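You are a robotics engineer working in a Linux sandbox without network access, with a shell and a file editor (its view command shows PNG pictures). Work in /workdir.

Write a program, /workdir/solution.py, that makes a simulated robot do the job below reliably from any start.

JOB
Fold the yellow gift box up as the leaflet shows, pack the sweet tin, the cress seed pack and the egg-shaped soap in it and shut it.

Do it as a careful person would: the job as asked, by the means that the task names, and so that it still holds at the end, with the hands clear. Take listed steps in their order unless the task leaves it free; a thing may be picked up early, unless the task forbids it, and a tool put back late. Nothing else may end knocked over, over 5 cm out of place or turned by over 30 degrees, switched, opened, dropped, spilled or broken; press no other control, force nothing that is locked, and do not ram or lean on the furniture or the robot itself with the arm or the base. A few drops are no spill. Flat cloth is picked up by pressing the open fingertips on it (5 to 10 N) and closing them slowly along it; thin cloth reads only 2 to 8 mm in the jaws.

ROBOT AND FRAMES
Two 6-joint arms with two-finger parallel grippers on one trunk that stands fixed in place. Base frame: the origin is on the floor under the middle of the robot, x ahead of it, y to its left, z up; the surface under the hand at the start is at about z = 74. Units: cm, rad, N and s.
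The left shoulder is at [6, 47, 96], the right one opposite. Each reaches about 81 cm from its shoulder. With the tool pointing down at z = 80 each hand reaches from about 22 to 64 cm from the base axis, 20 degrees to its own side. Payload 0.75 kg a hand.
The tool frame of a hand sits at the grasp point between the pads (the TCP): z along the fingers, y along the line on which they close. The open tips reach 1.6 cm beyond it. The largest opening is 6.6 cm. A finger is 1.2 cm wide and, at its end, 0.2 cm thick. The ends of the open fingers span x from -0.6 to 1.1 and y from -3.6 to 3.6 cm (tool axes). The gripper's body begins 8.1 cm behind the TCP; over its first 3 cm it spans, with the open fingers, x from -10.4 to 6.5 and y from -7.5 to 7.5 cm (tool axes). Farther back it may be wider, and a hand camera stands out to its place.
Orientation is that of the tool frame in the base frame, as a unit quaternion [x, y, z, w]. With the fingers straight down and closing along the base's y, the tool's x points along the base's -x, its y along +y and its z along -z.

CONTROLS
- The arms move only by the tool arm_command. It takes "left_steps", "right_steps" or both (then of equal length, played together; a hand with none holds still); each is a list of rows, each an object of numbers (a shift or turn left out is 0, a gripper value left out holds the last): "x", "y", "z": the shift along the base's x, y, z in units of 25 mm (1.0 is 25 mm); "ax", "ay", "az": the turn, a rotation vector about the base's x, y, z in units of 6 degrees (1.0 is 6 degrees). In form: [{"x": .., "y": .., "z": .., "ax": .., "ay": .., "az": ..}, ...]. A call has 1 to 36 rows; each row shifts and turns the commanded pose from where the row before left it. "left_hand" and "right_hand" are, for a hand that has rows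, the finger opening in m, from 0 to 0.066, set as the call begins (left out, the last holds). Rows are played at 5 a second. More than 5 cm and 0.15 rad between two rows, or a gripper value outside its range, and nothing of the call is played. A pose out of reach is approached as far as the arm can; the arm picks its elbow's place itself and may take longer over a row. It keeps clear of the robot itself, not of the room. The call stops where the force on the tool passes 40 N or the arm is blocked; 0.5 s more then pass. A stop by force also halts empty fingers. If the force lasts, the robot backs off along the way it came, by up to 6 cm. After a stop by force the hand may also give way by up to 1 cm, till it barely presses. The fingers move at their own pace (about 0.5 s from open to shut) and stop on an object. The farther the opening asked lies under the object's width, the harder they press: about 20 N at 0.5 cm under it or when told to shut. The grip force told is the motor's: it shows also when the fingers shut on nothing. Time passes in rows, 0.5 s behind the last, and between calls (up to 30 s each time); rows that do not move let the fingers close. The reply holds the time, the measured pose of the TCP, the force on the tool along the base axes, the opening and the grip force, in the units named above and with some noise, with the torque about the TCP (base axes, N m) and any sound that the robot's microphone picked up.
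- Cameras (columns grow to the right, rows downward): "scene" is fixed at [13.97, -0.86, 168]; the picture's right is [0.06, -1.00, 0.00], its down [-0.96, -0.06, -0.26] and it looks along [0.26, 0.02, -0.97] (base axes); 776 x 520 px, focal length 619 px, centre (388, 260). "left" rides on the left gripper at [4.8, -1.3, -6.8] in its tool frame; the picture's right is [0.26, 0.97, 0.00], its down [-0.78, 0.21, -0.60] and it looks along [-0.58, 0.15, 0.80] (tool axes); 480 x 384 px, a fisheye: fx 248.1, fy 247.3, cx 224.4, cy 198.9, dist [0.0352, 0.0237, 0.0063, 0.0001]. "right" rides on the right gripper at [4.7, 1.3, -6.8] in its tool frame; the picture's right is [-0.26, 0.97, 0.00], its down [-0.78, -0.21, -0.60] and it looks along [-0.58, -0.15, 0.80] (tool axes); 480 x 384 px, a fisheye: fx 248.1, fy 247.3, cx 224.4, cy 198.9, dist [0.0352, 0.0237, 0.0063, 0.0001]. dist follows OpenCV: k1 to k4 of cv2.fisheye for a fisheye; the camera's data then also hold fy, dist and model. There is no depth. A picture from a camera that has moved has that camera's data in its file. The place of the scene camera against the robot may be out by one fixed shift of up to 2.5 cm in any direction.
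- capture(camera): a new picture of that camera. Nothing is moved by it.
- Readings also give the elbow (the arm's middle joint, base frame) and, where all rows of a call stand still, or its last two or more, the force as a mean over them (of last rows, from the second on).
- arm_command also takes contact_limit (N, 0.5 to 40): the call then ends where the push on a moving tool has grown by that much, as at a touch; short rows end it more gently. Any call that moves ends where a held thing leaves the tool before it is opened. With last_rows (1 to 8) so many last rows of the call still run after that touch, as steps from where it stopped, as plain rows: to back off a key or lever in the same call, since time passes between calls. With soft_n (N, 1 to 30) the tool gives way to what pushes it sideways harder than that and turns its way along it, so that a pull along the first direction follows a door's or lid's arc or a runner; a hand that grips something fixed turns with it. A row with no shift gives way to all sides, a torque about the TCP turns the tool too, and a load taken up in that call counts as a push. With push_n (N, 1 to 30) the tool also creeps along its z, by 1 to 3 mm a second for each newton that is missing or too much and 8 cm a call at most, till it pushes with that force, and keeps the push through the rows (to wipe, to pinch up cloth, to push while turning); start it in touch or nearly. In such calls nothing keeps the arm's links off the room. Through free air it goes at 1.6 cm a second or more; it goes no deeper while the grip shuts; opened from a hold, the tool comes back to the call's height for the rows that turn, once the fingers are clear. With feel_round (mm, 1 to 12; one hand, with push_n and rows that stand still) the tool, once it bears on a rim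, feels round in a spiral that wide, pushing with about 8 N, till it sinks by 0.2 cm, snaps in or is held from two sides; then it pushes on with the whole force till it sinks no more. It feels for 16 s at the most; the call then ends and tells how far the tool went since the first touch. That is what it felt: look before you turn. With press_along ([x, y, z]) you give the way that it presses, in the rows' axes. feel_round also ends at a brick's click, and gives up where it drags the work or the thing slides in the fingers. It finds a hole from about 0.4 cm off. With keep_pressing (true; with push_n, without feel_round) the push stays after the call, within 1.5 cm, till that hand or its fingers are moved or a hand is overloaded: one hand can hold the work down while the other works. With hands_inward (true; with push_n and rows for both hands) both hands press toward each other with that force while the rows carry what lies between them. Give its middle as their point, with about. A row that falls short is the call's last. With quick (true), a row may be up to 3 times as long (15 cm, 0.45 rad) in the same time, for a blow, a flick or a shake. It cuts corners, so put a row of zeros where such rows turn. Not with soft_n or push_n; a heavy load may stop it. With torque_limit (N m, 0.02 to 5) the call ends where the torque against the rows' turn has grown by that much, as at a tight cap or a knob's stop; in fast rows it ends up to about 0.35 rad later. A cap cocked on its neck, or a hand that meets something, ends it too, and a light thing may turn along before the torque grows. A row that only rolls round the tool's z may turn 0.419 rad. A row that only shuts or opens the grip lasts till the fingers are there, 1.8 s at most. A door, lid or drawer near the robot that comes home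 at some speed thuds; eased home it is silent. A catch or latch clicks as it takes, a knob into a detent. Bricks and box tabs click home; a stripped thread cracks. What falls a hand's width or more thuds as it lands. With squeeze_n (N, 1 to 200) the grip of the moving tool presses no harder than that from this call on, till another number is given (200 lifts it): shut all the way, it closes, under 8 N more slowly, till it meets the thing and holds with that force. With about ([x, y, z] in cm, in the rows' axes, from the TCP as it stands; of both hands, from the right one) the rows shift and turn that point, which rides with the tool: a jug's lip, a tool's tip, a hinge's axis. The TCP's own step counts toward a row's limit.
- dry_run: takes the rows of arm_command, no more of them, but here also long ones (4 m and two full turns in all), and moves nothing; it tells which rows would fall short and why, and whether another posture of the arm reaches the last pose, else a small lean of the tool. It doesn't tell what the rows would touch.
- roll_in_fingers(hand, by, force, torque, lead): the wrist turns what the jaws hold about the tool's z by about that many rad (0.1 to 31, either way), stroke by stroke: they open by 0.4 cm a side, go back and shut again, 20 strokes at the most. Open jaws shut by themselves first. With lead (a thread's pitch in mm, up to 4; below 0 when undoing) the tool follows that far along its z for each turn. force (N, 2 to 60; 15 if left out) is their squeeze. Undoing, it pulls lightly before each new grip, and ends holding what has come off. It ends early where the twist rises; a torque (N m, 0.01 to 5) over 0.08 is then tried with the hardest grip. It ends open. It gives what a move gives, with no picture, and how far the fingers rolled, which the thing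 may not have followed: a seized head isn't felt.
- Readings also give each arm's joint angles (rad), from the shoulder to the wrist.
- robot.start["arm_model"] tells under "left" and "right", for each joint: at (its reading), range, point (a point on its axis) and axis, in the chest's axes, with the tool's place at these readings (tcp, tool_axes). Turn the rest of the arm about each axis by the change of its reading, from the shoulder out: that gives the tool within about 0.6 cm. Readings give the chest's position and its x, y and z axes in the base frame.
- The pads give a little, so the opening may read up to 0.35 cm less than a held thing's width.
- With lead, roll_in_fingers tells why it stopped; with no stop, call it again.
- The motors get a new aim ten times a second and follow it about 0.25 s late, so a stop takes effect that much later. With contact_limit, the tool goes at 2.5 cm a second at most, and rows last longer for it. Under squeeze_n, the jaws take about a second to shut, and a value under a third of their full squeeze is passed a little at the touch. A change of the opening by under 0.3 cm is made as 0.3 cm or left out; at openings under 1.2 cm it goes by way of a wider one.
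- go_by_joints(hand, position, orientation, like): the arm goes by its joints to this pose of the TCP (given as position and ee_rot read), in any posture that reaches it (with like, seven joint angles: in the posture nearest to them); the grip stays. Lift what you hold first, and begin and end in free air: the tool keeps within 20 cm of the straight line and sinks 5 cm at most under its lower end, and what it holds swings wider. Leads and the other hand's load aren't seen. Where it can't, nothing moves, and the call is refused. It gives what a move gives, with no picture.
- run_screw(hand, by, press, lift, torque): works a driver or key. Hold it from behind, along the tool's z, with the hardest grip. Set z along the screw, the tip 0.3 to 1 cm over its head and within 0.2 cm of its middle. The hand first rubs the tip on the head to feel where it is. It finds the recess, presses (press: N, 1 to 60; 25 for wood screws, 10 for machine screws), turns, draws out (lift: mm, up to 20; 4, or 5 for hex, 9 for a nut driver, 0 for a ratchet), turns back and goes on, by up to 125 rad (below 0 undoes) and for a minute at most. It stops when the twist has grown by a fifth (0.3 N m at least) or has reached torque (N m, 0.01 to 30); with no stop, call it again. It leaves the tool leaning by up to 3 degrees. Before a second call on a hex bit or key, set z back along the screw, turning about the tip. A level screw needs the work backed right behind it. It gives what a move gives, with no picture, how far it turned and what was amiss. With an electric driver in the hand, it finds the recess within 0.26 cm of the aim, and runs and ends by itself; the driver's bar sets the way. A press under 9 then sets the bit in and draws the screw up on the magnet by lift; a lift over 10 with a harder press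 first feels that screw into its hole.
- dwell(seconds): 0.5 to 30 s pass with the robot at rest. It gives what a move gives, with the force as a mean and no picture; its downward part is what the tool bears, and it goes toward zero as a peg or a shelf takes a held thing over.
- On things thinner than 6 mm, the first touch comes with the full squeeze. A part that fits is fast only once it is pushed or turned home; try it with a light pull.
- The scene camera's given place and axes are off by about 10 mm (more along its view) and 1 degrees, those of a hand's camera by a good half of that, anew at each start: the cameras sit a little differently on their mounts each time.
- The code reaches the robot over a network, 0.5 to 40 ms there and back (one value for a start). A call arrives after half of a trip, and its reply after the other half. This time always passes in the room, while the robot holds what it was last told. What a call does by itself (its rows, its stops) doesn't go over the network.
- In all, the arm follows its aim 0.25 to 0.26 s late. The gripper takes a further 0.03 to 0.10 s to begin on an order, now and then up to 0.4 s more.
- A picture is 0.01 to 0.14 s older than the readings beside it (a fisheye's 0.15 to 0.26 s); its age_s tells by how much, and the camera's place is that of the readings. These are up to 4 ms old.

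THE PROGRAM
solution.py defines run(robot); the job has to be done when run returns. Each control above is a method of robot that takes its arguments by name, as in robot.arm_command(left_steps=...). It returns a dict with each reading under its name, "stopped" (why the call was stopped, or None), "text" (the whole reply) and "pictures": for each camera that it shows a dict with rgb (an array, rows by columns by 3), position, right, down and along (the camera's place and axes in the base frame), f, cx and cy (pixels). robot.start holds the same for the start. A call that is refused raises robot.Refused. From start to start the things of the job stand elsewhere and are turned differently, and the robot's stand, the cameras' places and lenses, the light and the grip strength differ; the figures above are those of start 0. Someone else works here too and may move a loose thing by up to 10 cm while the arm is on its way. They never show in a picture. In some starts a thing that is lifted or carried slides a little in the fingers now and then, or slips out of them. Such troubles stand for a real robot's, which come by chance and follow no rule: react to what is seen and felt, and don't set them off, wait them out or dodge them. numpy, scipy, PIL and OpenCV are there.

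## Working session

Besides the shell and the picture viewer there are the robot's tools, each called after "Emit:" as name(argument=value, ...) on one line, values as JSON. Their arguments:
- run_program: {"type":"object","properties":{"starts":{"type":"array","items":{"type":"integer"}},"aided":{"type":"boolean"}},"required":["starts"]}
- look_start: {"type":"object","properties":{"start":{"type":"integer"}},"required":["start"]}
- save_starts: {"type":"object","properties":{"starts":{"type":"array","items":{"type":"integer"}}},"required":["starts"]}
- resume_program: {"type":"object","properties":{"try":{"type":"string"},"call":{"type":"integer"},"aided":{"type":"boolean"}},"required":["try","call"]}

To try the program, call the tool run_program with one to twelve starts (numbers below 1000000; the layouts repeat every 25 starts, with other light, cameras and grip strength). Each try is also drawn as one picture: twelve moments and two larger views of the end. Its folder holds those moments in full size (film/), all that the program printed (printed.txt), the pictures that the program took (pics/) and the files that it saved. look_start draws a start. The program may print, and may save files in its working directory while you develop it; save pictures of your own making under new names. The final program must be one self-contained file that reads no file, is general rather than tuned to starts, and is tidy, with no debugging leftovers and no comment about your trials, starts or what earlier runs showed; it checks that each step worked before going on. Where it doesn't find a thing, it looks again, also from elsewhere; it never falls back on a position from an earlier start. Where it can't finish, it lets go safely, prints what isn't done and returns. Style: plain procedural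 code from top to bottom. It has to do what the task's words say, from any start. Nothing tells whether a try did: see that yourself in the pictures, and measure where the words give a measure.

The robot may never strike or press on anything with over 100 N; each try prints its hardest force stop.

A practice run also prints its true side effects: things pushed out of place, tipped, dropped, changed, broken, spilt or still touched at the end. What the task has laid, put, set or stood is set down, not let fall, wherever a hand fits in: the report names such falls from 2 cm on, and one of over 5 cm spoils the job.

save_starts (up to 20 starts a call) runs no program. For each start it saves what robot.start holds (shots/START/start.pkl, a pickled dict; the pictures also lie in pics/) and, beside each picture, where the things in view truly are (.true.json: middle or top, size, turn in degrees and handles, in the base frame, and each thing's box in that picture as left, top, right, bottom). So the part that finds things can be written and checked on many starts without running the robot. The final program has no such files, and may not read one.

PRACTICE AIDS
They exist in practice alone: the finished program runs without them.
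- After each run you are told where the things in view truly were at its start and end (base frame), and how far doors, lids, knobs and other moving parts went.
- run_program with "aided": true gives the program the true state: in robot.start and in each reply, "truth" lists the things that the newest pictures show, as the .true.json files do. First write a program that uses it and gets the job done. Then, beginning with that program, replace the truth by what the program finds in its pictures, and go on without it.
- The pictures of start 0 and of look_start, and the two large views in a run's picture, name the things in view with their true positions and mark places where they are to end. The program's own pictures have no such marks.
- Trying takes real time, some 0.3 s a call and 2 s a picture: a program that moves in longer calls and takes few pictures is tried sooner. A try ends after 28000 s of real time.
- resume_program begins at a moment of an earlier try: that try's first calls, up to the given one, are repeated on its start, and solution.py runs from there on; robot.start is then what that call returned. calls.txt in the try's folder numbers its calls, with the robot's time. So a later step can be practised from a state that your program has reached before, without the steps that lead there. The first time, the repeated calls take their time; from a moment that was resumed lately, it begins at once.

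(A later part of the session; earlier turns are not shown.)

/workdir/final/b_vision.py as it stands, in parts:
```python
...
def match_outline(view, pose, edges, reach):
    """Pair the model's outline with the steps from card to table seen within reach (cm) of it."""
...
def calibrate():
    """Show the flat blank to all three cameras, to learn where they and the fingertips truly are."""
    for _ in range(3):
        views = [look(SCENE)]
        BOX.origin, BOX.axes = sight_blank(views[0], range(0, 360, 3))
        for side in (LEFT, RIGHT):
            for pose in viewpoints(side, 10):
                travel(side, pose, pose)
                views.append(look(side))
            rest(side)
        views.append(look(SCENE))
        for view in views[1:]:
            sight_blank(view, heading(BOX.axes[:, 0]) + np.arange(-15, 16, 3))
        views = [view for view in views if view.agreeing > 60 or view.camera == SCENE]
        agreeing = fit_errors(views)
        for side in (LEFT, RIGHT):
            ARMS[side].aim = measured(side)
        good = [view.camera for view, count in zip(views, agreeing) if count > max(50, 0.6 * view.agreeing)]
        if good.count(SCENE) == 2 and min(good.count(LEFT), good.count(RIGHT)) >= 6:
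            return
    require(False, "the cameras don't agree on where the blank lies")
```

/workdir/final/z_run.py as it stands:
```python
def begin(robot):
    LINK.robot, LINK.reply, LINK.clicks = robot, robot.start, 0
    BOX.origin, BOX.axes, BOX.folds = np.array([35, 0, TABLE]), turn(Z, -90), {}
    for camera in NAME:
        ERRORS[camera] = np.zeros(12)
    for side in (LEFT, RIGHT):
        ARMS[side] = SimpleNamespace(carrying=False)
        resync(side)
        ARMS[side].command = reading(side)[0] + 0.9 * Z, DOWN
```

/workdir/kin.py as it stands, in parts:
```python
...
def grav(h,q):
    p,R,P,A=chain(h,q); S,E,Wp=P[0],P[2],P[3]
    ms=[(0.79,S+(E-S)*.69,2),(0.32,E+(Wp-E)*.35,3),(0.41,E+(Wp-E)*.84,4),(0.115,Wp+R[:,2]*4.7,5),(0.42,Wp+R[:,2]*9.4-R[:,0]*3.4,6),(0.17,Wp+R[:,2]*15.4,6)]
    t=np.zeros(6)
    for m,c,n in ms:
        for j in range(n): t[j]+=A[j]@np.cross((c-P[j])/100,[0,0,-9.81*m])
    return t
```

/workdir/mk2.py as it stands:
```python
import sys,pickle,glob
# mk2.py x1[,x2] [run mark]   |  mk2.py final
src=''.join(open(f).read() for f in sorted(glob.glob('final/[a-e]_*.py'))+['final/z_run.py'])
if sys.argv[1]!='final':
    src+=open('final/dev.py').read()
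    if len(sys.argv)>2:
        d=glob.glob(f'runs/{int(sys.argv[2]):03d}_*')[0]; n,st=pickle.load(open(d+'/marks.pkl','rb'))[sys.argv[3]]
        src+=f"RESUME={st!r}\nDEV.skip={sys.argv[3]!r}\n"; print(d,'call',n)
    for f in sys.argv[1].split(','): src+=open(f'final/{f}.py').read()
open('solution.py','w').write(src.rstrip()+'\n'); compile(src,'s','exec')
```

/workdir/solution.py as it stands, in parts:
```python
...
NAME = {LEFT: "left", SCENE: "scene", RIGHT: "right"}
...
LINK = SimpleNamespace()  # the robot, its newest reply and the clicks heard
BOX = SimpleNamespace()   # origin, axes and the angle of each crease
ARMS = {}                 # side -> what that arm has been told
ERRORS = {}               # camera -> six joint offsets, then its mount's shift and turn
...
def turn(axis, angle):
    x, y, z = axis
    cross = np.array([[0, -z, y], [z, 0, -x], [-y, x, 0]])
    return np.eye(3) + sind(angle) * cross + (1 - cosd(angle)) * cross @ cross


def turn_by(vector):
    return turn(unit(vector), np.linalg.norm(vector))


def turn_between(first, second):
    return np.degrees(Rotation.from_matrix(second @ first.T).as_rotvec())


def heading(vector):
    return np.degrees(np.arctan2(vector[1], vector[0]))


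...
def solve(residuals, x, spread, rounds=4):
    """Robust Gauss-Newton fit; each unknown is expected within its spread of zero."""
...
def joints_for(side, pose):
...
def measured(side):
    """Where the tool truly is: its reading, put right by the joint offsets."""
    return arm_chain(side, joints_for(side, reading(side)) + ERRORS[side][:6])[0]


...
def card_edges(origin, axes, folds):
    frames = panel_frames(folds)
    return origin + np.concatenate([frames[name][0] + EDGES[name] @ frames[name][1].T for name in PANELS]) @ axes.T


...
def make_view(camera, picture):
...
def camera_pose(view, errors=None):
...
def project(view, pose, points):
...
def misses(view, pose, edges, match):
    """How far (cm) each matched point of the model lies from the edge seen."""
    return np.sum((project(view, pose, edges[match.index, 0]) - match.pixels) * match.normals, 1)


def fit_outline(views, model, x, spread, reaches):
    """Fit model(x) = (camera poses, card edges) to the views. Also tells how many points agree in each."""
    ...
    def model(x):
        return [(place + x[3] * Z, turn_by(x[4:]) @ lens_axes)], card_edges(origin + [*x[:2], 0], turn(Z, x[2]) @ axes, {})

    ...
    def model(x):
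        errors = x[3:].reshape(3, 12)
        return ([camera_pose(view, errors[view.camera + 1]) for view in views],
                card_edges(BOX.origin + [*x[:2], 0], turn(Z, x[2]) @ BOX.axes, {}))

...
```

Emit:
run_program(starts=[17,1,14,23], aided=true)

```text
start 17: the program ran to its end; ended at 119 s after 48 calls; force stops 0; side effects: none; picture: runs/046_start17/film.png
truly, at the start (base frame, cm): yellow gift box middle [36.4, -0.5, 74.1], turned -85.0 degrees; sweet tin middle [39.4, 26.7, 74.9], turned -29.0 degrees; yellow gift box inside top [36.8, -0.5, 74.2], turned -85.0 degrees; cress seed pack middle [31.3, 20.9, 74.9], turned 175.0 degrees; egg-shaped soap middle [64.7, -22.3, 74.9], turned 48.0 degrees; yellow gift box left inner wall middle [34.9, 16.2, 74.1], turned to -0.0 degrees (shut 90.0, open 0.0); yellow gift box left wall top middle [35.1, 13.5, 74.1], turned to -0.0 degrees (shut 90.0, open 0.0); yellow gift box left outer wall middle [35.4, 10.7, 74.1], turned to -0.0 degrees (shut 90.0, open 0.0); yellow gift box left front ear middle [27.9, 9.3, 74.1], turned to -0.0 degrees (shut 90.0, open 0.0); yellow gift box left back ear middle [42.9, 10.7, 74.1], turned to 0.0 degrees (shut 90.0, open 0.0); yellow gift box right front ear middle [29.8, -11.7, 74.1], turned to -0.0 degrees (shut 90.0, open 0.0); yellow gift box front wall middle [28.7, -1.2, 74.1], turned to 0.0 degrees (shut 90.0, open 0.0); yellow gift box right outer wall middle [37.4, -11.6, 74.1], turned to -0.0 degrees (shut 90.0, open 0.0); yellow gift box right wall top middle [37.6, -14.5, 74.1], turned to -0.0 degrees (shut 90.0, open 0.0); yellow gift box right inner wall middle [37.9, -17.2, 74.1], turned to -0.0 degrees (shut 90.0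, open 0.0); yellow gift box left lid wing middle [50.9, 10.5, 74.1], turned to 0.0 degrees (shut 90.0, open 0.0)
truly, at the end (base frame, cm): yellow gift box middle [36.4, -0.5, 74.1], turned -85.0 degrees; sweet tin middle [39.4, 26.7, 74.9], turned -29.0 degrees; yellow gift box inside top [36.8, -0.5, 74.2], turned -85.0 degrees; cress seed pack middle [31.3, 20.9, 74.9], turned 175.0 degrees; egg-shaped soap middle [64.7, -22.3, 74.9], turned 48.0 degrees; yellow gift box right inner wall middle [37.9, -17.2, 74.1], turned to -0.0 degrees (shut 90.0, open 0.0); yellow gift box left inner wall middle [34.9, 16.2, 74.1], turned to -0.0 degrees (shut 90.0, open 0.0); yellow gift box right wall top middle [37.6, -14.5, 74.1], turned to -0.0 degrees (shut 90.0, open 0.0); yellow gift box left wall top middle [35.1, 13.5, 74.1], turned to -0.0 degrees (shut 90.0, open 0.0); yellow gift box right front ear middle [29.8, -11.7, 74.1], turned to -0.0 degrees (shut 90.0, open 0.0); yellow gift box right outer wall middle [37.4, -11.6, 74.1], turned to -0.0 degrees (shut 90.0, open 0.0); yellow gift box left outer wall middle [35.4, 10.7, 74.1], turned to -0.0 degrees (shut 90.0, open 0.0); yellow gift box left front ear middle [27.9, 9.3, 74.1], turned to -0.0 degrees (shut 90.0, open 0.0); yellow gift box left back ear middle [42.9, 10.7, 74.1], turned to 0.0 degrees (shut 90.0, open 0.0); yellow gift box right back ear middle [44.8, -10.3, 74.1], turned to 0.0 degrees (shut 90.0, open 0.0)
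truly, parts that move: yellow gift box left inner wall turns from 90 (shut) to 0 (open) degrees: -0 at the start, -0 to -0 on the way, -0 at the end; yellow gift box left wall top turns from 90 (shut) to 0 (open) degrees: -0 at the start, -0 to -0 on the way, -0 at the end; yellow gift box left outer wall turns from 90 (shut) to 0 (open) degrees: -0 at the start, -0 to -0 on the way, -0 at the end; yellow gift box left front ear turns from 90 (shut) to 0 (open) degrees: -0 at the start, -0 to -0 on the way, -0 at the end; yellow gift box left back ear turns from 90 (shut) to 0 (open) degrees: 0 at the start, 0 to 0 on the way, 0 at the end; yellow gift box right front ear turns from 90 (shut) to 0 (open) degrees: -0 at the start, -0 to -0 on the way, -0 at the end; yellow gift box front wall turns from 90 (shut) to 0 (open) degrees: 0 at the start, 0 to 0 on the way, 0 at the end; yellow gift box right outer wall turns from 90 (shut) to 0 (open) degrees: -0 at the start, -0 to -0 on the way, -0 at the end

start 1: the program ran to its end; ended at 130 s after 51 calls; force stops 0; side effects: none; picture: runs/046_start1/film.png
truly, at the start (base frame, cm): yellow gift box middle [29.3, -13.2, 74.1], turned -67.0 degrees; sweet tin middle [35.6, 13.5, 74.9], turned 12.0 degrees; yellow gift box inside top [29.7, -13.0, 74.2], turned -67.0 degrees; cress seed pack middle [32.6, 22.7, 74.9], turned -89.0 degrees; egg-shaped soap middle [43.2, -31.6, 74.9], turned -1.0 degrees; yellow gift box left lid wing middle [39.8, 1.7, 74.1], turned to 0.0 degrees (shut 90.0, open 0.0); yellow gift box left back ear middle [32.1, -0.5, 74.1], turned to 0.0 degrees (shut 90.0, open 0.0); yellow gift box left inner wall middle [22.8, 2.3, 74.1], turned to -0.0 degrees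 (shut 90.0, open 0.0); yellow gift box left wall top middle [23.8, -0.3, 74.1], turned to -0.0 degrees (shut 90.0, open 0.0); yellow gift box left outer wall middle [24.9, -2.9, 74.1], turned to -0.0 degrees (shut 90.0, open 0.0); yellow gift box lid middle [43.4, -7.2, 74.1], turned to -0.0 degrees (shut 90.0, open 0.0); yellow gift box back wall middle [36.4, -10.2, 74.1], turned to -0.0 degrees (shut 90.0, open 0.0); yellow gift box tuck flap middle [50.1, -4.4, 74.1], turned to -0.0 degrees (shut 90.0, open 0.0); yellow gift box left front ear middle [18.3, -6.4, 74.1], turned to -0.0 degrees (shut 90.0, open 0.0); yellow gift box right outer wall middle [33.7, -23.5, 74.1], turned to -0.0 degrees (shut 90.0, open 0.0); yellow gift box front wall middle [22.2, -16.2, 74.1], turned to 0.0 degrees (shut 90.0, open 0.0)
truly, at the end (base frame, cm): yellow gift box middle [29.3, -13.2, 74.1], turned -67.0 degrees; sweet tin middle [35.6, 13.5, 74.9], turned 12.0 degrees; yellow gift box inside top [29.7, -13.0, 74.2], turned -67.0 degrees; cress seed pack middle [32.6, 22.7, 74.9], turned -89.0 degrees; egg-shaped soap middle [43.2, -31.6, 74.9], turned -1.0 degrees; yellow gift box right inner wall middle [35.8, -28.6, 74.1], turned to -0.0 degrees (shut 90.0, open 0.0); yellow gift box right front ear middle [26.5, -25.8, 74.1], turned to -0.0 degrees (shut 90.0, open 0.0); yellow gift box right wall top middle [34.8, -26.1, 74.1], turned to -0.0 degrees (shut 90.0, open 0.0); yellow gift box right outer wall middle [33.7, -23.5, 74.1], turned to -0.0 degrees (shut 90.0, open 0.0); yellow gift box right back ear middle [40.3, -20.0, 74.1], turned to 0.0 degrees (shut 90.0, open 0.0); yellow gift box front wall middle [22.2, -16.2, 74.1], turned to 0.0 degrees (shut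 90.0, open 0.0); yellow gift box right lid wing middle [47.3, -16.1, 74.1], turned to 0.0 degrees (shut 90.0, open 0.0); yellow gift box back wall middle [36.4, -10.2, 74.1], turned to -0.0 degrees (shut 90.0, open 0.0); yellow gift box left front ear middle [18.3, -6.4, 74.1], turned to -0.0 degrees (shut 90.0, open 0.0)
truly, parts that move: yellow gift box left lid wing turns from 90 (shut) to 0 (open) degrees: 0 at the start, 0 to 0 on the way, 0 at the end; yellow gift box left back ear turns from 90 (shut) to 0 (open) degrees: 0 at the start, 0 to 0 on the way, 0 at the end; yellow gift box left inner wall turns from 90 (shut) to 0 (open) degrees: -0 at the start, -0 to -0 on the way, -0 at the end; yellow gift box left wall top turns from 90 (shut) to 0 (open) degrees: -0 at the start, -0 to -0 on the way, -0 at the end; yellow gift box left outer wall turns from 90 (shut) to 0 (open) degrees: -0 at the start, -0 to -0 on the way, -0 at the end; yellow gift box lid turns from 90 (shut) to 0 (open) degrees: -0 at the start, -0 to -0 on the way, -0 at the end; yellow gift box back wall turns from 90 (shut) to 0 (open) degrees: -0 at the start, -0 to -0 on the way, -0 at the end; yellow gift box tuck flap turns from 90 (shut) to 0 (open) degrees: -0 at the start, -0 to -0 on the way, -0 at the end

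start 14: the program ran to its end; ended at 124 s after 50 calls; force stops 0; side effects: none; picture: runs/046_start14/film.png
truly, at the start (base frame, cm): yellow gift box middle [34.0, -13.4, 74.1], turned -58.0 degrees; sweet tin middle [51.6, 8.5, 74.9], turned 92.0 degrees; yellow gift box inside top [34.3, -13.2, 74.2], turned -58.0 degrees; cress seed pack middle [31.8, 8.6, 74.9], turned 88.0 degrees; egg-shaped soap middle [52.0, -30.3, 74.9], turned 117.0 degrees; yellow gift box right wall top middle [41.3, -25.3, 74.1], turned to -0.0 degrees (shut 90.0, open 0.0); yellow gift box right inner wall middle [42.8, -27.7, 74.1], turned to -0.0 degrees (shut 90.0, open 0.0); yellow gift box right outer wall middle [39.9, -22.9, 74.1], turned to -0.0 degrees (shut 90.0, open 0.0); yellow gift box right back ear middle [45.9, -18.4, 74.1], turned to 0.0 degrees (shut 90.0, open 0.0); yellow gift box right front ear middle [33.1, -26.3, 74.1], turned to -0.0 degrees (shut 90.0, open 0.0); yellow gift box left back ear middle [34.9, -0.5, 74.1], turned to 0.0 degrees (shut 90.0, open 0.0); yellow gift box left lid wing middle [42.1, 2.9, 74.1], turned to 0.0 degrees (shut 90.0, open 0.0); yellow gift box right lid wing middle [52.2, -13.5, 74.1], turned to 0.0 degrees (shut 90.0, open 0.0); yellow gift box back wall middle [40.6, -9.4, 74.1], turned to -0.0 degrees (shut 90.0, open 0.0); yellow gift box front wall middle [27.5, -17.4, 74.1], turned to 0.0 degrees (shut 90.0, open 0.0); yellow gift box left inner wall middle [25.2, 0.9, 74.1], turned to -0.0 degrees (shut 90.0, open 0.0)
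truly, at the end (base frame, cm): yellow gift box middle [34.0, -13.4, 74.1], turned -58.0 degrees; sweet tin middle [51.6, 8.5, 74.9], turned 92.0 degrees; yellow gift box inside top [34.3, -13.2, 74.2], turned -58.0 degrees; cress seed pack middle [31.8, 8.6, 74.9], turned 88.0 degrees; egg-shaped soap middle [52.0, -30.3, 74.9], turned 117.0 degrees; yellow gift box right front ear middle [33.1, -26.3, 74.1], turned to -0.0 degrees (shut 90.0, open 0.0); yellow gift box right inner wall middle [42.8, -27.7, 74.1], turned to -0.0 degrees (shut 90.0, open 0.0); yellow gift box right wall top middle [41.3, -25.3, 74.1], turned to -0.0 degrees (shut 90.0, open 0.0); yellow gift box right outer wall middle [39.9, -22.9, 74.1], turned to -0.0 degrees (shut 90.0, open 0.0); yellow gift box front wall middle [27.5, -17.4, 74.1], turned to 0.0 degrees (shut 90.0, open 0.0); yellow gift box right back ear middle [45.9, -18.4, 74.1], turned to 0.0 degrees (shut 90.0, open 0.0); yellow gift box left front ear middle [22.1, -8.4, 74.1], turned to -0.0 degrees (shut 90.0, open 0.0); yellow gift box back wall middle [40.6, -9.4, 74.1], turned to -0.0 degrees (shut 90.0, open 0.0)
truly, parts that move: yellow gift box right wall top turns from 90 (shut) to 0 (open) degrees: -0 at the start, -0 to -0 on the way, -0 at the end; yellow gift box right inner wall turns from 90 (shut) to 0 (open) degrees: -0 at the start, -0 to -0 on the way, -0 at the end; yellow gift box right outer wall turns from 90 (shut) to 0 (open) degrees: -0 at the start, -0 to -0 on the way, -0 at the end; yellow gift box right back ear turns from 90 (shut) to 0 (open) degrees: 0 at the start, 0 to 0 on the way, 0 at the end; yellow gift box right front ear turns from 90 (shut) to 0 (open) degrees: -0 at the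 start, -0 to -0 on the way, -0 at the end; yellow gift box left back ear turns from 90 (shut) to 0 (open) degrees: 0 at the start, 0 to 0 on the way, 0 at the end; yellow gift box left lid wing turns from 90 (shut) to 0 (open) degrees: 0 at the start, 0 to 0 on the way, 0 at the end; yellow gift box right lid wing turns from 90 (shut) to 0 (open) degrees: 0 at the start, 0 to 0 on the way, 0 at the end

start 23: the program ran to its end; ended at 133 s after 51 calls; force stops 0; side effects: none; picture: runs/046_start23/film.png
truly, at the start (base frame, cm): yellow gift box middle [30.8, -9.7, 74.1], turned -106.0 degrees; sweet tin middle [27.4, 20.5, 74.9], turned 145.0 degrees; yellow gift box inside top [31.2, -9.8, 74.2], turned -106.0 degrees; cress seed pack middle [36.0, 22.0, 74.9], turned -175.0 degrees; egg-shaped soap middle [38.0, -38.2, 74.9], turned -75.0 degrees; yellow gift box right outer wall middle [27.6, -20.5, 74.1], turned to -0.0 degrees (shut 90.0, open 0.0); yellow gift box left front ear middle [26.5, 2.5, 74.1], turned to -0.0 degrees (shut 90.0, open 0.0); yellow gift box right back ear middle [35.1, -22.0, 74.1], turned to 0.0 degrees (shut 90.0, open 0.0); yellow gift box back wall middle [38.2, -11.9, 74.1], turned to -0.0 degrees (shut 90.0, open 0.0); yellow gift box right wall top middle [26.9, -23.2, 74.1], turned to -0.0 degrees (shut 90.0, open 0.0); yellow gift box left wall top middle [34.7, 3.7, 74.1], turned to -0.0 degrees (shut 90.0, open 0.0); yellow gift box left outer wall middle [33.9, 1.0, 74.1], turned to -0.0 degrees (shut 90.0, open 0.0); yellow gift box left inner wall middle [35.5, 6.4, 74.1], turned to -0.0 degrees (shut 90.0, open 0.0); yellow gift box right inner wall middle [26.1, -25.8, 74.1],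 turned to -0.0 degrees (shut 90.0, open 0.0); yellow gift box right front ear middle [20.6, -17.7, 74.1], turned to -0.0 degrees (shut 90.0, open 0.0); yellow gift box front wall middle [23.4, -7.6, 74.1], turned to 0.0 degrees (shut 90.0, open 0.0)
truly, at the end (base frame, cm): yellow gift box middle [30.8, -9.7, 74.1], turned -106.0 degrees; sweet tin middle [27.4, 20.5, 74.9], turned 145.0 degrees; yellow gift box inside top [31.2, -9.8, 74.2], turned -106.0 degrees; cress seed pack middle [36.0, 22.0, 74.9], turned -175.0 degrees; egg-shaped soap middle [38.0, -38.2, 74.9], turned -75.0 degrees; yellow gift box right inner wall middle [26.1, -25.8, 74.1], turned to -0.0 degrees (shut 90.0, open 0.0); yellow gift box right wall top middle [26.9, -23.2, 74.1], turned to -0.0 degrees (shut 90.0, open 0.0); yellow gift box right back ear middle [35.1, -22.0, 74.1], turned to 0.0 degrees (shut 90.0, open 0.0); yellow gift box right outer wall middle [27.6, -20.5, 74.1], turned to -0.0 degrees (shut 90.0, open 0.0); yellow gift box right lid wing middle [42.9, -23.3, 74.1], turned to 0.0 degrees (shut 90.0, open 0.0); yellow gift box right front ear middle [20.6, -17.7, 74.1], turned to -0.0 degrees (shut 90.0, open 0.0); yellow gift box back wall middle [38.2, -11.9, 74.1], turned to -0.0 degrees (shut 90.0, open 0.0); yellow gift box lid middle [45.5, -14.0, 74.1], turned to -0.0 degrees (shut 90.0, open 0.0); yellow gift box front wall middle [23.4, -7.6, 74.1], turned to 0.0 degrees (shut 90.0, open 0.0); yellow gift box tuck flap middle [52.4, -16.1, 74.1], turned to -0.0 degrees (shut 90.0, open 0.0); yellow gift box left inner wall middle [35.5, 6.4, 74.1], turned to -0.0 degrees (shut 90.0, open 0.0)
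truly, parts that move: yellow gift box right outer wall turns from 90 (shut) to 0 (open) degrees: -0 at the start, -0 to -0 on the way, -0 at the end; yellow gift box left front ear turns from 90 (shut) to 0 (open) degrees: -0 at the start, -0 to -0 on the way, -0 at the end; yellow gift box right back ear turns from 90 (shut) to 0 (open) degrees: 0 at the start, 0 to 0 on the way, 0 at the end; yellow gift box back wall turns from 90 (shut) to 0 (open) degrees: -0 at the start, -0 to -0 on the way, -0 at the end; yellow gift box right wall top turns from 90 (shut) to 0 (open) degrees: -0 at the start, -0 to -0 on the way, -0 at the end; yellow gift box left wall top turns from 90 (shut) to 0 (open) degrees: -0 at the start, -0 to -0 on the way, -0 at the end; yellow gift box left outer wall turns from 90 (shut) to 0 (open) degrees: -0 at the start, -0 to -0 on the way, -0 at the end; yellow gift box left inner wall turns from 90 (shut) to 0 (open) degrees: -0 at the start, -0 to -0 on the way, -0 at the end
```

```bash
cd /workdir; for s in 17 1 14 23; do cat runs/046_start$s/out.txt | cut -c1-330; done; cat > t20.py <<'E'
import pickle,glob,sys
from solution import *
for d in sorted(glob.glob('runs/046*')):
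    L=pickle.load(open(d+'/log.pkl','rb'))
    for side in (-1,1):
        E=[];Q=[];Dr=[]
        for e in L:
            if e.get('cam')==NAME[side]:
                b,a,er=pickle.loads(e['state']); ARMS.update(a); ERRORS.update(er); LINK.reply=e['reply']; m=measured(side); aim=a[side].aim
                E.append(np.r_[m[0]-aim[0],np.linalg.norm(turn_between(aim[1],m[1]))]); Q.append((joints_for(side,m)-joints_for(side,aim))*1000); Dr.append(a[side].drift)
        E=np.array(E);Q=np.array(Q);Dr=np.array(Dr); print(d,side,'mean',E.mean(0),'sd',E.std(0),'q',Q.mean(0).round(1),Q.std(0).round(1),'stick',(Q*Dr).mean(0).round(1))
E
python t20.py
```

```text
48 cal [(0, 357, 367), (-1, 298, 283), (-1, 266, 224), (-1, 239, 186), (-1, 313, 217), (-1, 252, 190), (-1, 324, 310), (-1, 325, 259), (-1, 231, 220), (-1, 73, 218), (-1, 279, 111), (1, 234, 224), (1, 227, 226), (1, 286, 295), (1, 186, 184), (1, 298, 287), (1, 266, 212), (1, 313, 249), (1, 313, 261), (1, 231, 153), (1, 290, 276)
48 left [ 2.66  0.67 -0.58 -5.97 -0.51  1.26] [-0.99  0.14  1.41  0.02  0.02 -0.05]
48 scene [0. 0. 0. 0. 0. 0.] [-2.28  0.27  0.11 -0.42 -0.72 -0.82]
48 right [-0.86 -0.37  0.36  1.45  0.92 -2.3 ] [-0.39 -0.56  0.53 -0.71  0.09 -0.07]
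48 blank [36.03 -0.57 74.  ] -85.4 [36.4, -0.5, 74.1] -85.0
48 == mark cal t 118.6
51 cal [(0, 300, 306), (-1, 277, 275), (-1, 229, 138), (-1, 232, 194), (-1, 189, 185), (-1, 235, 237), (-1, 229, 148), (-1, 260, 257), (-1, 250, 213), (-1, 116, 98), (-1, 216, 140), (1, 320, 242), (1, 204, 196), (1, 240, 228), (1, 203, 202), (1, 257, 247), (1, 232, 224), (1, 289, 286), (1, 186, 182), (1, 194, 192), (1, 257, 241)
51 left [-1.61 -0.27  0.32  3.41  0.67 -2.28] [-0.22 -0.2   0.23 -0.6  -0.42  0.13]
51 scene [0. 0. 0. 0. 0. 0.] [-0.43 -1.41 -0.31  0.52  0.07  0.26]
51 right [ 0.26  0.04  0.15 -0.44 -0.89  5.1 ] [-0.04 -0.03  0.15  0.91 -0.24  0.22]
51 blank [ 29.53 -13.15  74.  ] -66.5 [29.3, -13.2, 74.1] -67.0
51 == mark cal t 130.0
50 cal [(0, 249, 251), (-1, 295, 254), (-1, 258, 259), (-1, 215, 180), (-1, 209, 208), (-1, 297, 298), (-1, 200, 186), (-1, 282, 285), (-1, 269, 266), (-1, 136, 142), (-1, 265, 232), (1, 268, 257), (1, 306, 302), (1, 241, 214), (1, 291, 242), (1, 255, 253), (1, 304, 290), (1, 303, 306), (1, 290, 284), (1, 183, 176), (1, 298, 277
50 left [ 1.03  0.69 -0.88 -1.45 -0.18 -1.02] [-0.19 -0.5  -0.31 -0.33 -0.12  0.06]
50 scene [0. 0. 0. 0. 0. 0.] [-1.72  0.18  0.18 -0.34 -0.45 -0.46]
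50 right [-0.8  -0.1  -0.02  0.75  1.28  0.29] [ 0.37 -0.28 -0.67  0.02  0.15  0.05]
50 blank [ 33.78 -13.6   74.  ] -59.1 [34.0, -13.4, 74.1] -58.0
50 == mark cal t 124.1
51 cal [(0, 326, 334), (-1, 143, 84), (-1, 298, 267), (-1, 320, 233), (-1, 217, 208), (-1, 118, 241), (-1, 231, 211), (-1, 254, 244), (-1, 318, 295), (-1, 280, 274), (1, 295, 276), (1, 283, 272), (1, 232, 214), (1, 254, 246), (1, 247, 245), (1, 288, 279), (1, 290, 275), (1, 275, 263), (1, 271, 252), (1, 288, 252), (0, 324, 335)]
51 left [ 2.59  0.88 -0.79 -3.93 -3.88 -7.78] [-0.48  0.4   0.5  -0.03 -0.08  0.32]
51 scene [0. 0. 0. 0. 0. 0.] [-1.11  0.7  -1.19  0.2   0.8  -1.57]
51 right [-1.3  -0.03  0.04  0.53  2.12 -0.31] [ 0.12  0.25 -0.24 -0.06 -0.74 -0.03]
51 blank [ 30.82 -10.21  74.  ] -107.7 [30.8, -9.7, 74.1] -106.0
51 == mark cal t 132.9
runs/046_start1 -1 mean [-0.02 -0.03  0.05  0.41] sd [0.11 0.09 0.15 0.25] q [-0.4 -1.8  3.8  1.8 -2.3 -2.2] [2.  2.3 3.5 6.3 8.1 7.9] stick [-0.5 -2.2  0.8  3.1 -1.4 -3.2]
runs/046_start1 1 mean [ 0.01 -0.04 -0.01  0.34] sd [0.04 0.08 0.11 0.21] q [ 0.3  0.1  2.5 -0.3  1.1 -0.1] [1.2 4.4 3.3 5.5 5.7 6.4] stick [ 0.3  0.5  0.5  1.8 -3.2  0.9]
runs/046_start14 -1 mean [-0.03 -0.05  0.1   0.34] sd [0.1  0.1  0.21 0.16] q [ 0.4 -1.2 -0.6  0.4  0.3 -2. ] [1.9 4.1 3.6 3.1 4.1 4.1] stick [-0.3 -2.9  0.8  0.3  2.  -1.4]
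runs/046_start14 1 mean [0.   0.02 0.01 0.33] sd [0.15 0.12 0.12 0.18] q [ 0.4  0.1  2.2 -2.1  0.8  1.8] [ 3.7  4.9  7.7  9.8  5.9 13. ] stick [-2.5 -1.3  1.6  6.6 -3.4  3.7]
runs/046_start17 -1 mean [ 0.01 -0.01 -0.02  0.37] sd [0.11 0.04 0.17 0.09] q [ 0.1  1.2 -0.4 -1.5  0.4  0.7] [1.8 4.4 4.7 5.9 4.2 3.4] stick [-1.1 -2.1 -0.2  0.   0.6 -1.3]
runs/046_start17 1 mean [-0.    0.02  0.04  0.32] sd [0.15 0.07 0.14 0.14] q [ 0.8 -0.9  1.9  0.2 -1.8 -2.3] [2.4 4.9 5.4 5.8 5.  6.1] stick [-1.2 -3.9 -1.5  2.9  2.1  0.9]
runs/046_start23 -1 mean [-0.06 -0.    0.07  0.27] sd [0.1  0.07 0.2  0.16] q [ 1.1 -2.3  3.6 -0.5 -0.   0.3] [2.  5.2 6.  6.6 4.2 7.4] stick [ 0.  -3.4 -1.8  3.  -0.7 -1.8]
runs/046_start23 1 mean [-0.01 -0.03 -0.04  0.33] sd [0.1  0.11 0.12 0.09] q [ 1.9 -0.   3.5  0.9 -0.5 -0.1] [ 3.9  2.9  7.8 11.2  8.5 10.1] stick [-0.1 -1.4 -2.8  2.  -2.6 -2.7]
```

```bash
cd /workdir && cat > dv.py <<'E'
import pickle,glob,sys
from solution import *
def load(d):
    L=pickle.load(open(d+'/log.pkl','rb')); M=pickle.load(open(d+'/marks.pkl','rb')); return L,M
def setmark(M,name):
    n,b,a,e,LINK.reply,LINK.clicks,pl=pickle.loads(M[name][1]); vars(BOX).update(b); ARMS.update(a); ERRORS.update(e)
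def setstate(e):
    b,a,er=pickle.loads(e['state']); vars(BOX).update(vars(b)); ARMS.update(a); ERRORS.update(er); LINK.reply=e['reply']
def viewof(e):
    LINK.reply=e['reply']; p=dict(e['pic']); p['rgb']=cv2.imdecode(p['rgb'],1); v=make_view({'left':-1,'scene':0,'right':1}[e['cam']],p); v.e=e; return v
def draw(v,edges=None,match=None,k=1):
    im=cv2.resize(v.lens['rgb'],None,fx=k,fy=k,interpolation=cv2.INTER_CUBIC)
    edges=card_edges(BOX.origin,BOX.axes,BOX.folds) if edges is None else edges
    for P,c in ((project(v,camera_pose(v),edges[:,0]),(0,0,255)),(match.pixels if match else [],(255,0,0))):
        for p in P:
            x,y=np.round((p+.5)*k-.5).astype(int)
            if 0<=x<im.shape[1] and 0<=y<im.shape[0]: im[y,x]=c
    return im
def sheet(ims,cols,f='pics/a.png'):
    h=max(i.shape[0] for i in ims); w=max(i.shape[1] for i in ims); ims=[np.pad(i,((0,h-i.shape[0]),(0,w-i.shape[1]),(0,0))) for i in ims]; ims+=[ims[0]*0]*(-len(ims)%cols)
    cv2.imwrite(f,np.vstack([np.hstack(ims[i:i+cols]) for i in range(0,len(ims),cols)])[...,::-1])
E
cat > t21.py <<'E'
from dv import *
import kin
for d in sorted(glob.glob('runs/046*')):
    L,M=load(d); setmark(M,'cal'); V=[viewof(e) for e in L if 'pic' in e]; edges=card_edges(BOX.origin,BOX.axes,{})
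    D=[]
    for v in V:
        if not v.camera: continue
        c,R=camera_pose(v); model=lambda x:([(c+x[:3],turn_by(x[3:])@R)],edges)
        x,(m,),(a,)=fit_outline([v],model,np.zeros(6),np.ones(6)*2,(.8,.5,.3,.2)); v.m=m; v.g=kin.grav(NAME[v.camera],v.joints); v.dr=pickle.loads(v.e['state'])[1][v.camera].drift
        v.own=np.median(abs(misses(v,model(x)[0][0],edges,m))); D.append(v)
    print(d,'own',np.median([v.own for v in D]).round(3))
    for nm,feat,sp in (('none',lambda v:v.g*0,1),('grav',lambda v:v.g,.02),('sign',lambda v:np.tanh(v.g/.03),.02),('drift',lambda v:v.dr,.02),('q',lambda v:v.joints-[.9,.5,1.4,0,1.2,0],.02)):
        def res(x):
            e=card_edges(BOX.origin+[*x[:2],0],turn(Z,x[2])@BOX.axes,{}); P=x[3:].reshape(2,18); out=[]
            for v in D:
                p=P[(v.camera+1)//2]; er=p[:12].copy(); er[:6]+=p[12:]*feat(v); out.append(misses(v,camera_pose(v,er),e,v.m)[::2])
            return np.concatenate(out)/.15
        x=np.r_[0,0,0,ERRORS[-1],np.zeros(6),ERRORS[1],np.zeros(6)]; s=np.array([5,5,5]+([.05]*6+[.8]*3+[.6]*3+[sp]*6)*2)/3
        x=solve(res,x,s,4); P=x[3:].reshape(2,18); print('  ',nm,(np.median(abs(res(x)))*.15).round(3),(BOX.origin[:2]+x[:2]),round(heading(BOX.axes[:,0])+x[2],1),np.degrees(P[0,12:]),np.degrees(P[1,12:]))
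E
python t21.py
```

```text
runs/046_start1 own 0.027
   none 0.057 [ 29.53 -13.16] -66.5 [0. 0. 0. 0. 0. 0.] [0. 0. 0. 0. 0. 0.]
   grav 0.054 [ 29.55 -13.13] -66.5 [ 0.   -0.01  0.05  0.29 -0.1  -0.45] [ 0.   -0.04  0.06  0.25 -0.11  0.04]
   sign 0.053 [ 29.54 -13.19] -66.5 [ 0.   -0.02  0.03 -0.06 -0.03 -0.11] [ 0.    0.    0.02  0.06 -0.02  0.04]
   drift 0.043 [ 29.52 -13.11] -66.5 [ 0.02 -0.04 -0.09 -0.23 -0.09  0.04] [ 0.03  0.    0.   -0.09 -0.03  0.03]
   q 0.053 [ 29.55 -12.96] -66.3 [ 0.02  0.14  0.05 -0.09  0.11  0.12] [-0.34 -0.29 -0.03  0.01  0.08  0.02]
runs/046_start14 own 0.03
   none 0.052 [ 33.77 -13.59] -59.1 [0. 0. 0. 0. 0. 0.] [0. 0. 0. 0. 0. 0.]
   grav 0.047 [ 33.71 -13.59] -59.0 [ 0.   -0.06 -0.04  0.51  0.12 -0.59] [ 0.   -0.02  0.09  0.51  0.09  0.16]
   sign 0.047 [ 33.67 -13.5 ] -59.0 [ 0.    0.04 -0.06  0.16  0.03 -0.01] [ 0.   -0.04  0.01  0.11  0.06  0.01]
   drift 0.038 [ 33.73 -13.44] -58.8 [ 0.02 -0.    0.01 -0.2  -0.05  0.04] [-0.01  0.    0.01 -0.15 -0.01  0.03]
   q 0.046 [ 33.83 -13.62] -59.0 [ 0.3   0.33  0.25 -0.03 -0.06  0.06] [ 0.13 -0.11 -0.1  -0.12 -0.2   0.01]
runs/046_start17 own 0.027
   none 0.07 [36.01 -0.56] -85.4 [0. 0. 0. 0. 0. 0.] [0. 0. 0. 0. 0. 0.]
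   grav 0.067 [35.85 -0.56] -85.4 [ 0.   -0.    0.2   0.2  -0.33  0.56] [ 0.   -0.02  0.12  0.52 -0.13 -0.55]
   sign 0.061 [35.9 -0.6] -85.5 [ 0.    0.07 -0.06  0.17  0.02  0.14] [ 0.   -0.06  0.07  0.14 -0.   -0.08]
   drift 0.056 [35.91 -0.56] -85.4 [-0.06  0.   -0.05 -0.22 -0.   -0.04] [-0.04 -0.   -0.04 -0.17 -0.04 -0.02]
   q 0.058 [36.   -0.72] -85.5 [-1.15 -0.61 -0.49 -0.06 -0.    0.08] [-0.04  0.1  -0.02 -0.13  0.    0.06]
runs/046_start23 own 0.031
   none 0.066 [ 30.82 -10.22] -107.7 [0. 0. 0. 0. 0. 0.] [0. 0. 0. 0. 0. 0.]
   grav 0.06 [ 30.82 -10.16] -107.6 [ 0.   -0.09 -0.03  0.71 -0.09 -0.3 ] [ 0.   -0.03  0.04  0.15 -0.05  0.67]
   sign 0.061 [ 30.75 -10.14] -107.6 [ 0.    0.1  -0.08  0.11 -0.05  0.05] [ 0.   -0.03  0.02  0.04  0.01  0.15]
   drift 0.05 [ 30.88 -10.13] -107.5 [-0.05 -0.07 -0.04 -0.3  -0.06  0.04] [-0.   -0.03  0.02 -0.11 -0.03  0.02]
   q 0.057 [ 31.   -10.15] -107.5 [-0.29  0.57  0.44 -0.05  0.14  0.1 ] [-0.07 -0.24 -0.   -0.06 -0.16  0.02]
```

```bash
cd /workdir && sed -i 's/travel(side, pose, pose)/travel(side, *[pose] * 5)/' final/b_vision.py && cat >> final/b_vision.py <<'E'
def fit_box(views, origin, axes, folds):
    """Fit the box's place and its creased panels to the views, from this guess."""
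    def state(x):
        return origin + [*x[:2], 0], turn(Z, x[2]) @ axes, dict(zip(folds, x[3:] + list(folds.values())))

    poses = [camera_pose(view) for view in views]
    spread = np.array([0.7, 0.7, 3] + [1.5] * len(folds))
    x, _, agreeing = fit_outline(views, lambda x: (poses, card_edges(*state(x))), 0 * spread, spread,
                                 (2, 2, 1.2, 0.7, 0.4))
    return (sum(agreeing), *state(x))


E
python mk2.py x1; cat > t22.py <<'E'
from dv import *
import time
L,M=load('runs/046_start17'); setmark(M,'cal')
NM={'F':'front','B':'back','lid':'lid','tuck':'tuck'}
for a in ('left','right'): NM.update({a[0]+k:a+' '+n for k,n in dict(fe='front ear',be='back ear',ow='wall',wt='rim',iw='lining',lw='wing').items()})
rng=np.random.default_rng(0); ims=[]
for d in ('023','030','033','034','035','039','045'):
    E=[e for e in pickle.load(open(f'runs/{d}_start17/log.pkl','rb')) if 'pic' in e and 'yellow gift box' in e['truth'] and e['truth']['yellow gift box']['tilt']<1]
    for e in [e for e in E if e['cam']=='scene'][::5]+[e for e in E if e['cam']!='scene'][1::9]:
        LINK.reply=e['r']; v=make_view({'left':-1,'scene':0,'right':1}[e['cam']],e['pic']); A=pickle.loads(e['state'])['A']; b=e['truth']['yellow gift box']
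        F={NM[k]:a for k,a in A.items() if abs(a)>3 or k=='lid' and A['B']>3}; o=np.array([b['centre'][0]-.37,b['centre'][1]-.07,74]); out=[]; t=time.time()
        for k in range(2):
            n,o2,a2,F2=fit_box([v],o+[*rng.normal(0,.7,2),0],turn(Z,b['yaw']+rng.normal(0,3)),{k:a+rng.normal(0,5) for k,a in F.items()}); out+=[n,np.r_[(o2-o)[:2],round(heading(a2[:,0])-b['yaw']+.4,1)]]
        print(d,e['n'],e['cam'][0],e['tag'][:10],*out,round((time.time()-t)/2,1),{k:round(F2[k]-F[k]) for k in F if abs(F2[k]-F[k])>11})
        if e['cam']=='scene' and len(ims)<40: ed=card_edges(o2,a2,F2); ims.append(draw(v,ed,match_outline(v,camera_pose(v),ed,.4),2)[300:800,400:1100])
sheet(ims[1::3][:6],3)
E
python t22.py
```

```text
023 10 s a 337 [ 0.01  0.01 -0.3 ] 337 [ 0.01  0.01 -0.3 ] 0.1 {}
023 24 r pinched o0 57 [0.05 0.31 0.4 ] 59 [0.06 0.2  0.3 ] 0.1 {}
030 101 s down 262 [ 0.03 -0.12 -0.4 ] 274 [ 0.03 -0.1  -0.3 ] 0.1 {}
030 126 s end 179 [-0.14  0.02 -0.8 ] 197 [-0.06  0.   -0.4 ] 0.1 {}
030 105 r a61 88 [0.04 0.72 0.1 ] 79 [0.02 0.97 0.  ] 0.1 {}
033 101 s down 284 [ 0.1  -0.05  0.2 ] 274 [ 0.11 -0.06  0.3 ] 0.1 {}
033 105 r a61 85 [-0.36  0.01  2.  ] 95 [-0.37  0.06  2.  ] 0.1 {}
033 129 r t0 o0.53 f 21 [-0.35 -0.28 -2.9 ] 28 [-0.23  0.04 -0.8 ] 0.1 {}
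034 145 s carried [r 100 [ 0.04  0.08 -0.3 ] 140 [ 0.02 -0.09 -0.4 ] 0.1 {}
034 189 s r100 111 [-0.   -0.14 -0.6 ] 102 [-0.01 -0.21 -0.6 ] 0.2 {}
034 135 r t-13 o0.86 43 [ 0.08 -0.1   0.1 ] 9 [-0.91  0.69 -0.5 ] 0.1 {}
034 181 l a33 83 [ 0.23 -0.33 -0.3 ] 90 [0.55 0.39 2.  ] 0.2 {}
034 205 l t7 o0.63 f 22 [-1.12 -0.32  1.  ] 18 [-1.48 -0.85  4.9 ] 0.1 {'left wall': -11}
035 234 s free [r er 393 [ 0.03  0.05 -0.1 ] 359 [ 0.03 -0.2   0.2 ] 0.2 {}
035 249 s tuck rest  323 [0.06 0.08 0.1 ] 280 [ 0.04 -0.38  0.  ] 0.2 {}
035 264 s llw e45 [l 420 [ 0.08 -0.1  -0.3 ] 336 [ 0.09 -0.15 -0.2 ] 0.2 {}
035 280 s 55 [r err  135 [-0.02 -0.4  -1.1 ] 126 [-0.08 -0.22 -1.5 ] 0.2 {}
035 292 s pressed [l 147 [ 0.2  -0.05  1.  ] 81 [-0.19 -0.97  8.1 ] 0.2 {'front': -13}
035 220 l opened [l  17 [ 0.1   0.28 -0.8 ] 14 [-0.6   0.05  0.2 ] 0.1 {}
039 278 s lid held o 319 [ 0.05 -0.42  0.1 ] 367 [ 0.05 -0.32 -0.1 ] 0.2 {}
039 290 s tuck rest 335 [0.11 0.24 0.1 ] 308 [ 0.08 -0.41 -0.1 ] 0.2 {}
039 302 s rlw rest 306 [ 0.03 -0.04 -0.5 ] 318 [ 0.03 -0.1  -0.3 ] 0.2 {'right rim': 11}
039 319 s free 234 [ 0.02 -0.29 -0.3 ] 293 [ 0.02 -0.02 -0.6 ] 0.2 {'tuck': -11}
039 333 s 74 [l err  87 [-0.09  0.12 -0.9 ] 111 [0.07 0.09 0.3 ] 0.2 {}
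039 344 s pressed 258 [ 0.08 -0.31  0.2 ] 172 [0.02 0.36 0.5 ] 0.2 {}
039 350 r  219 [-0.04 -0.05  1.8 ] 206 [ 0.17  0.17 -0.2 ] 0.2 {'left wing': 12}
045 320 s carried 275 [0.18 0.06 0.2 ] 246 [0.18 0.06 0.2 ] 0.2 {}
045 348 s left 397 [ 0.06 -0.45 -0.6 ] 358 [ 0.07 -0.33 -0.5 ] 0.2 {}
045 333 l th(72, 138 73 [ 0.22  0.14 -0.4 ] 87 [ 0.17 -0.38 -0.6 ] 0.2 {}
```

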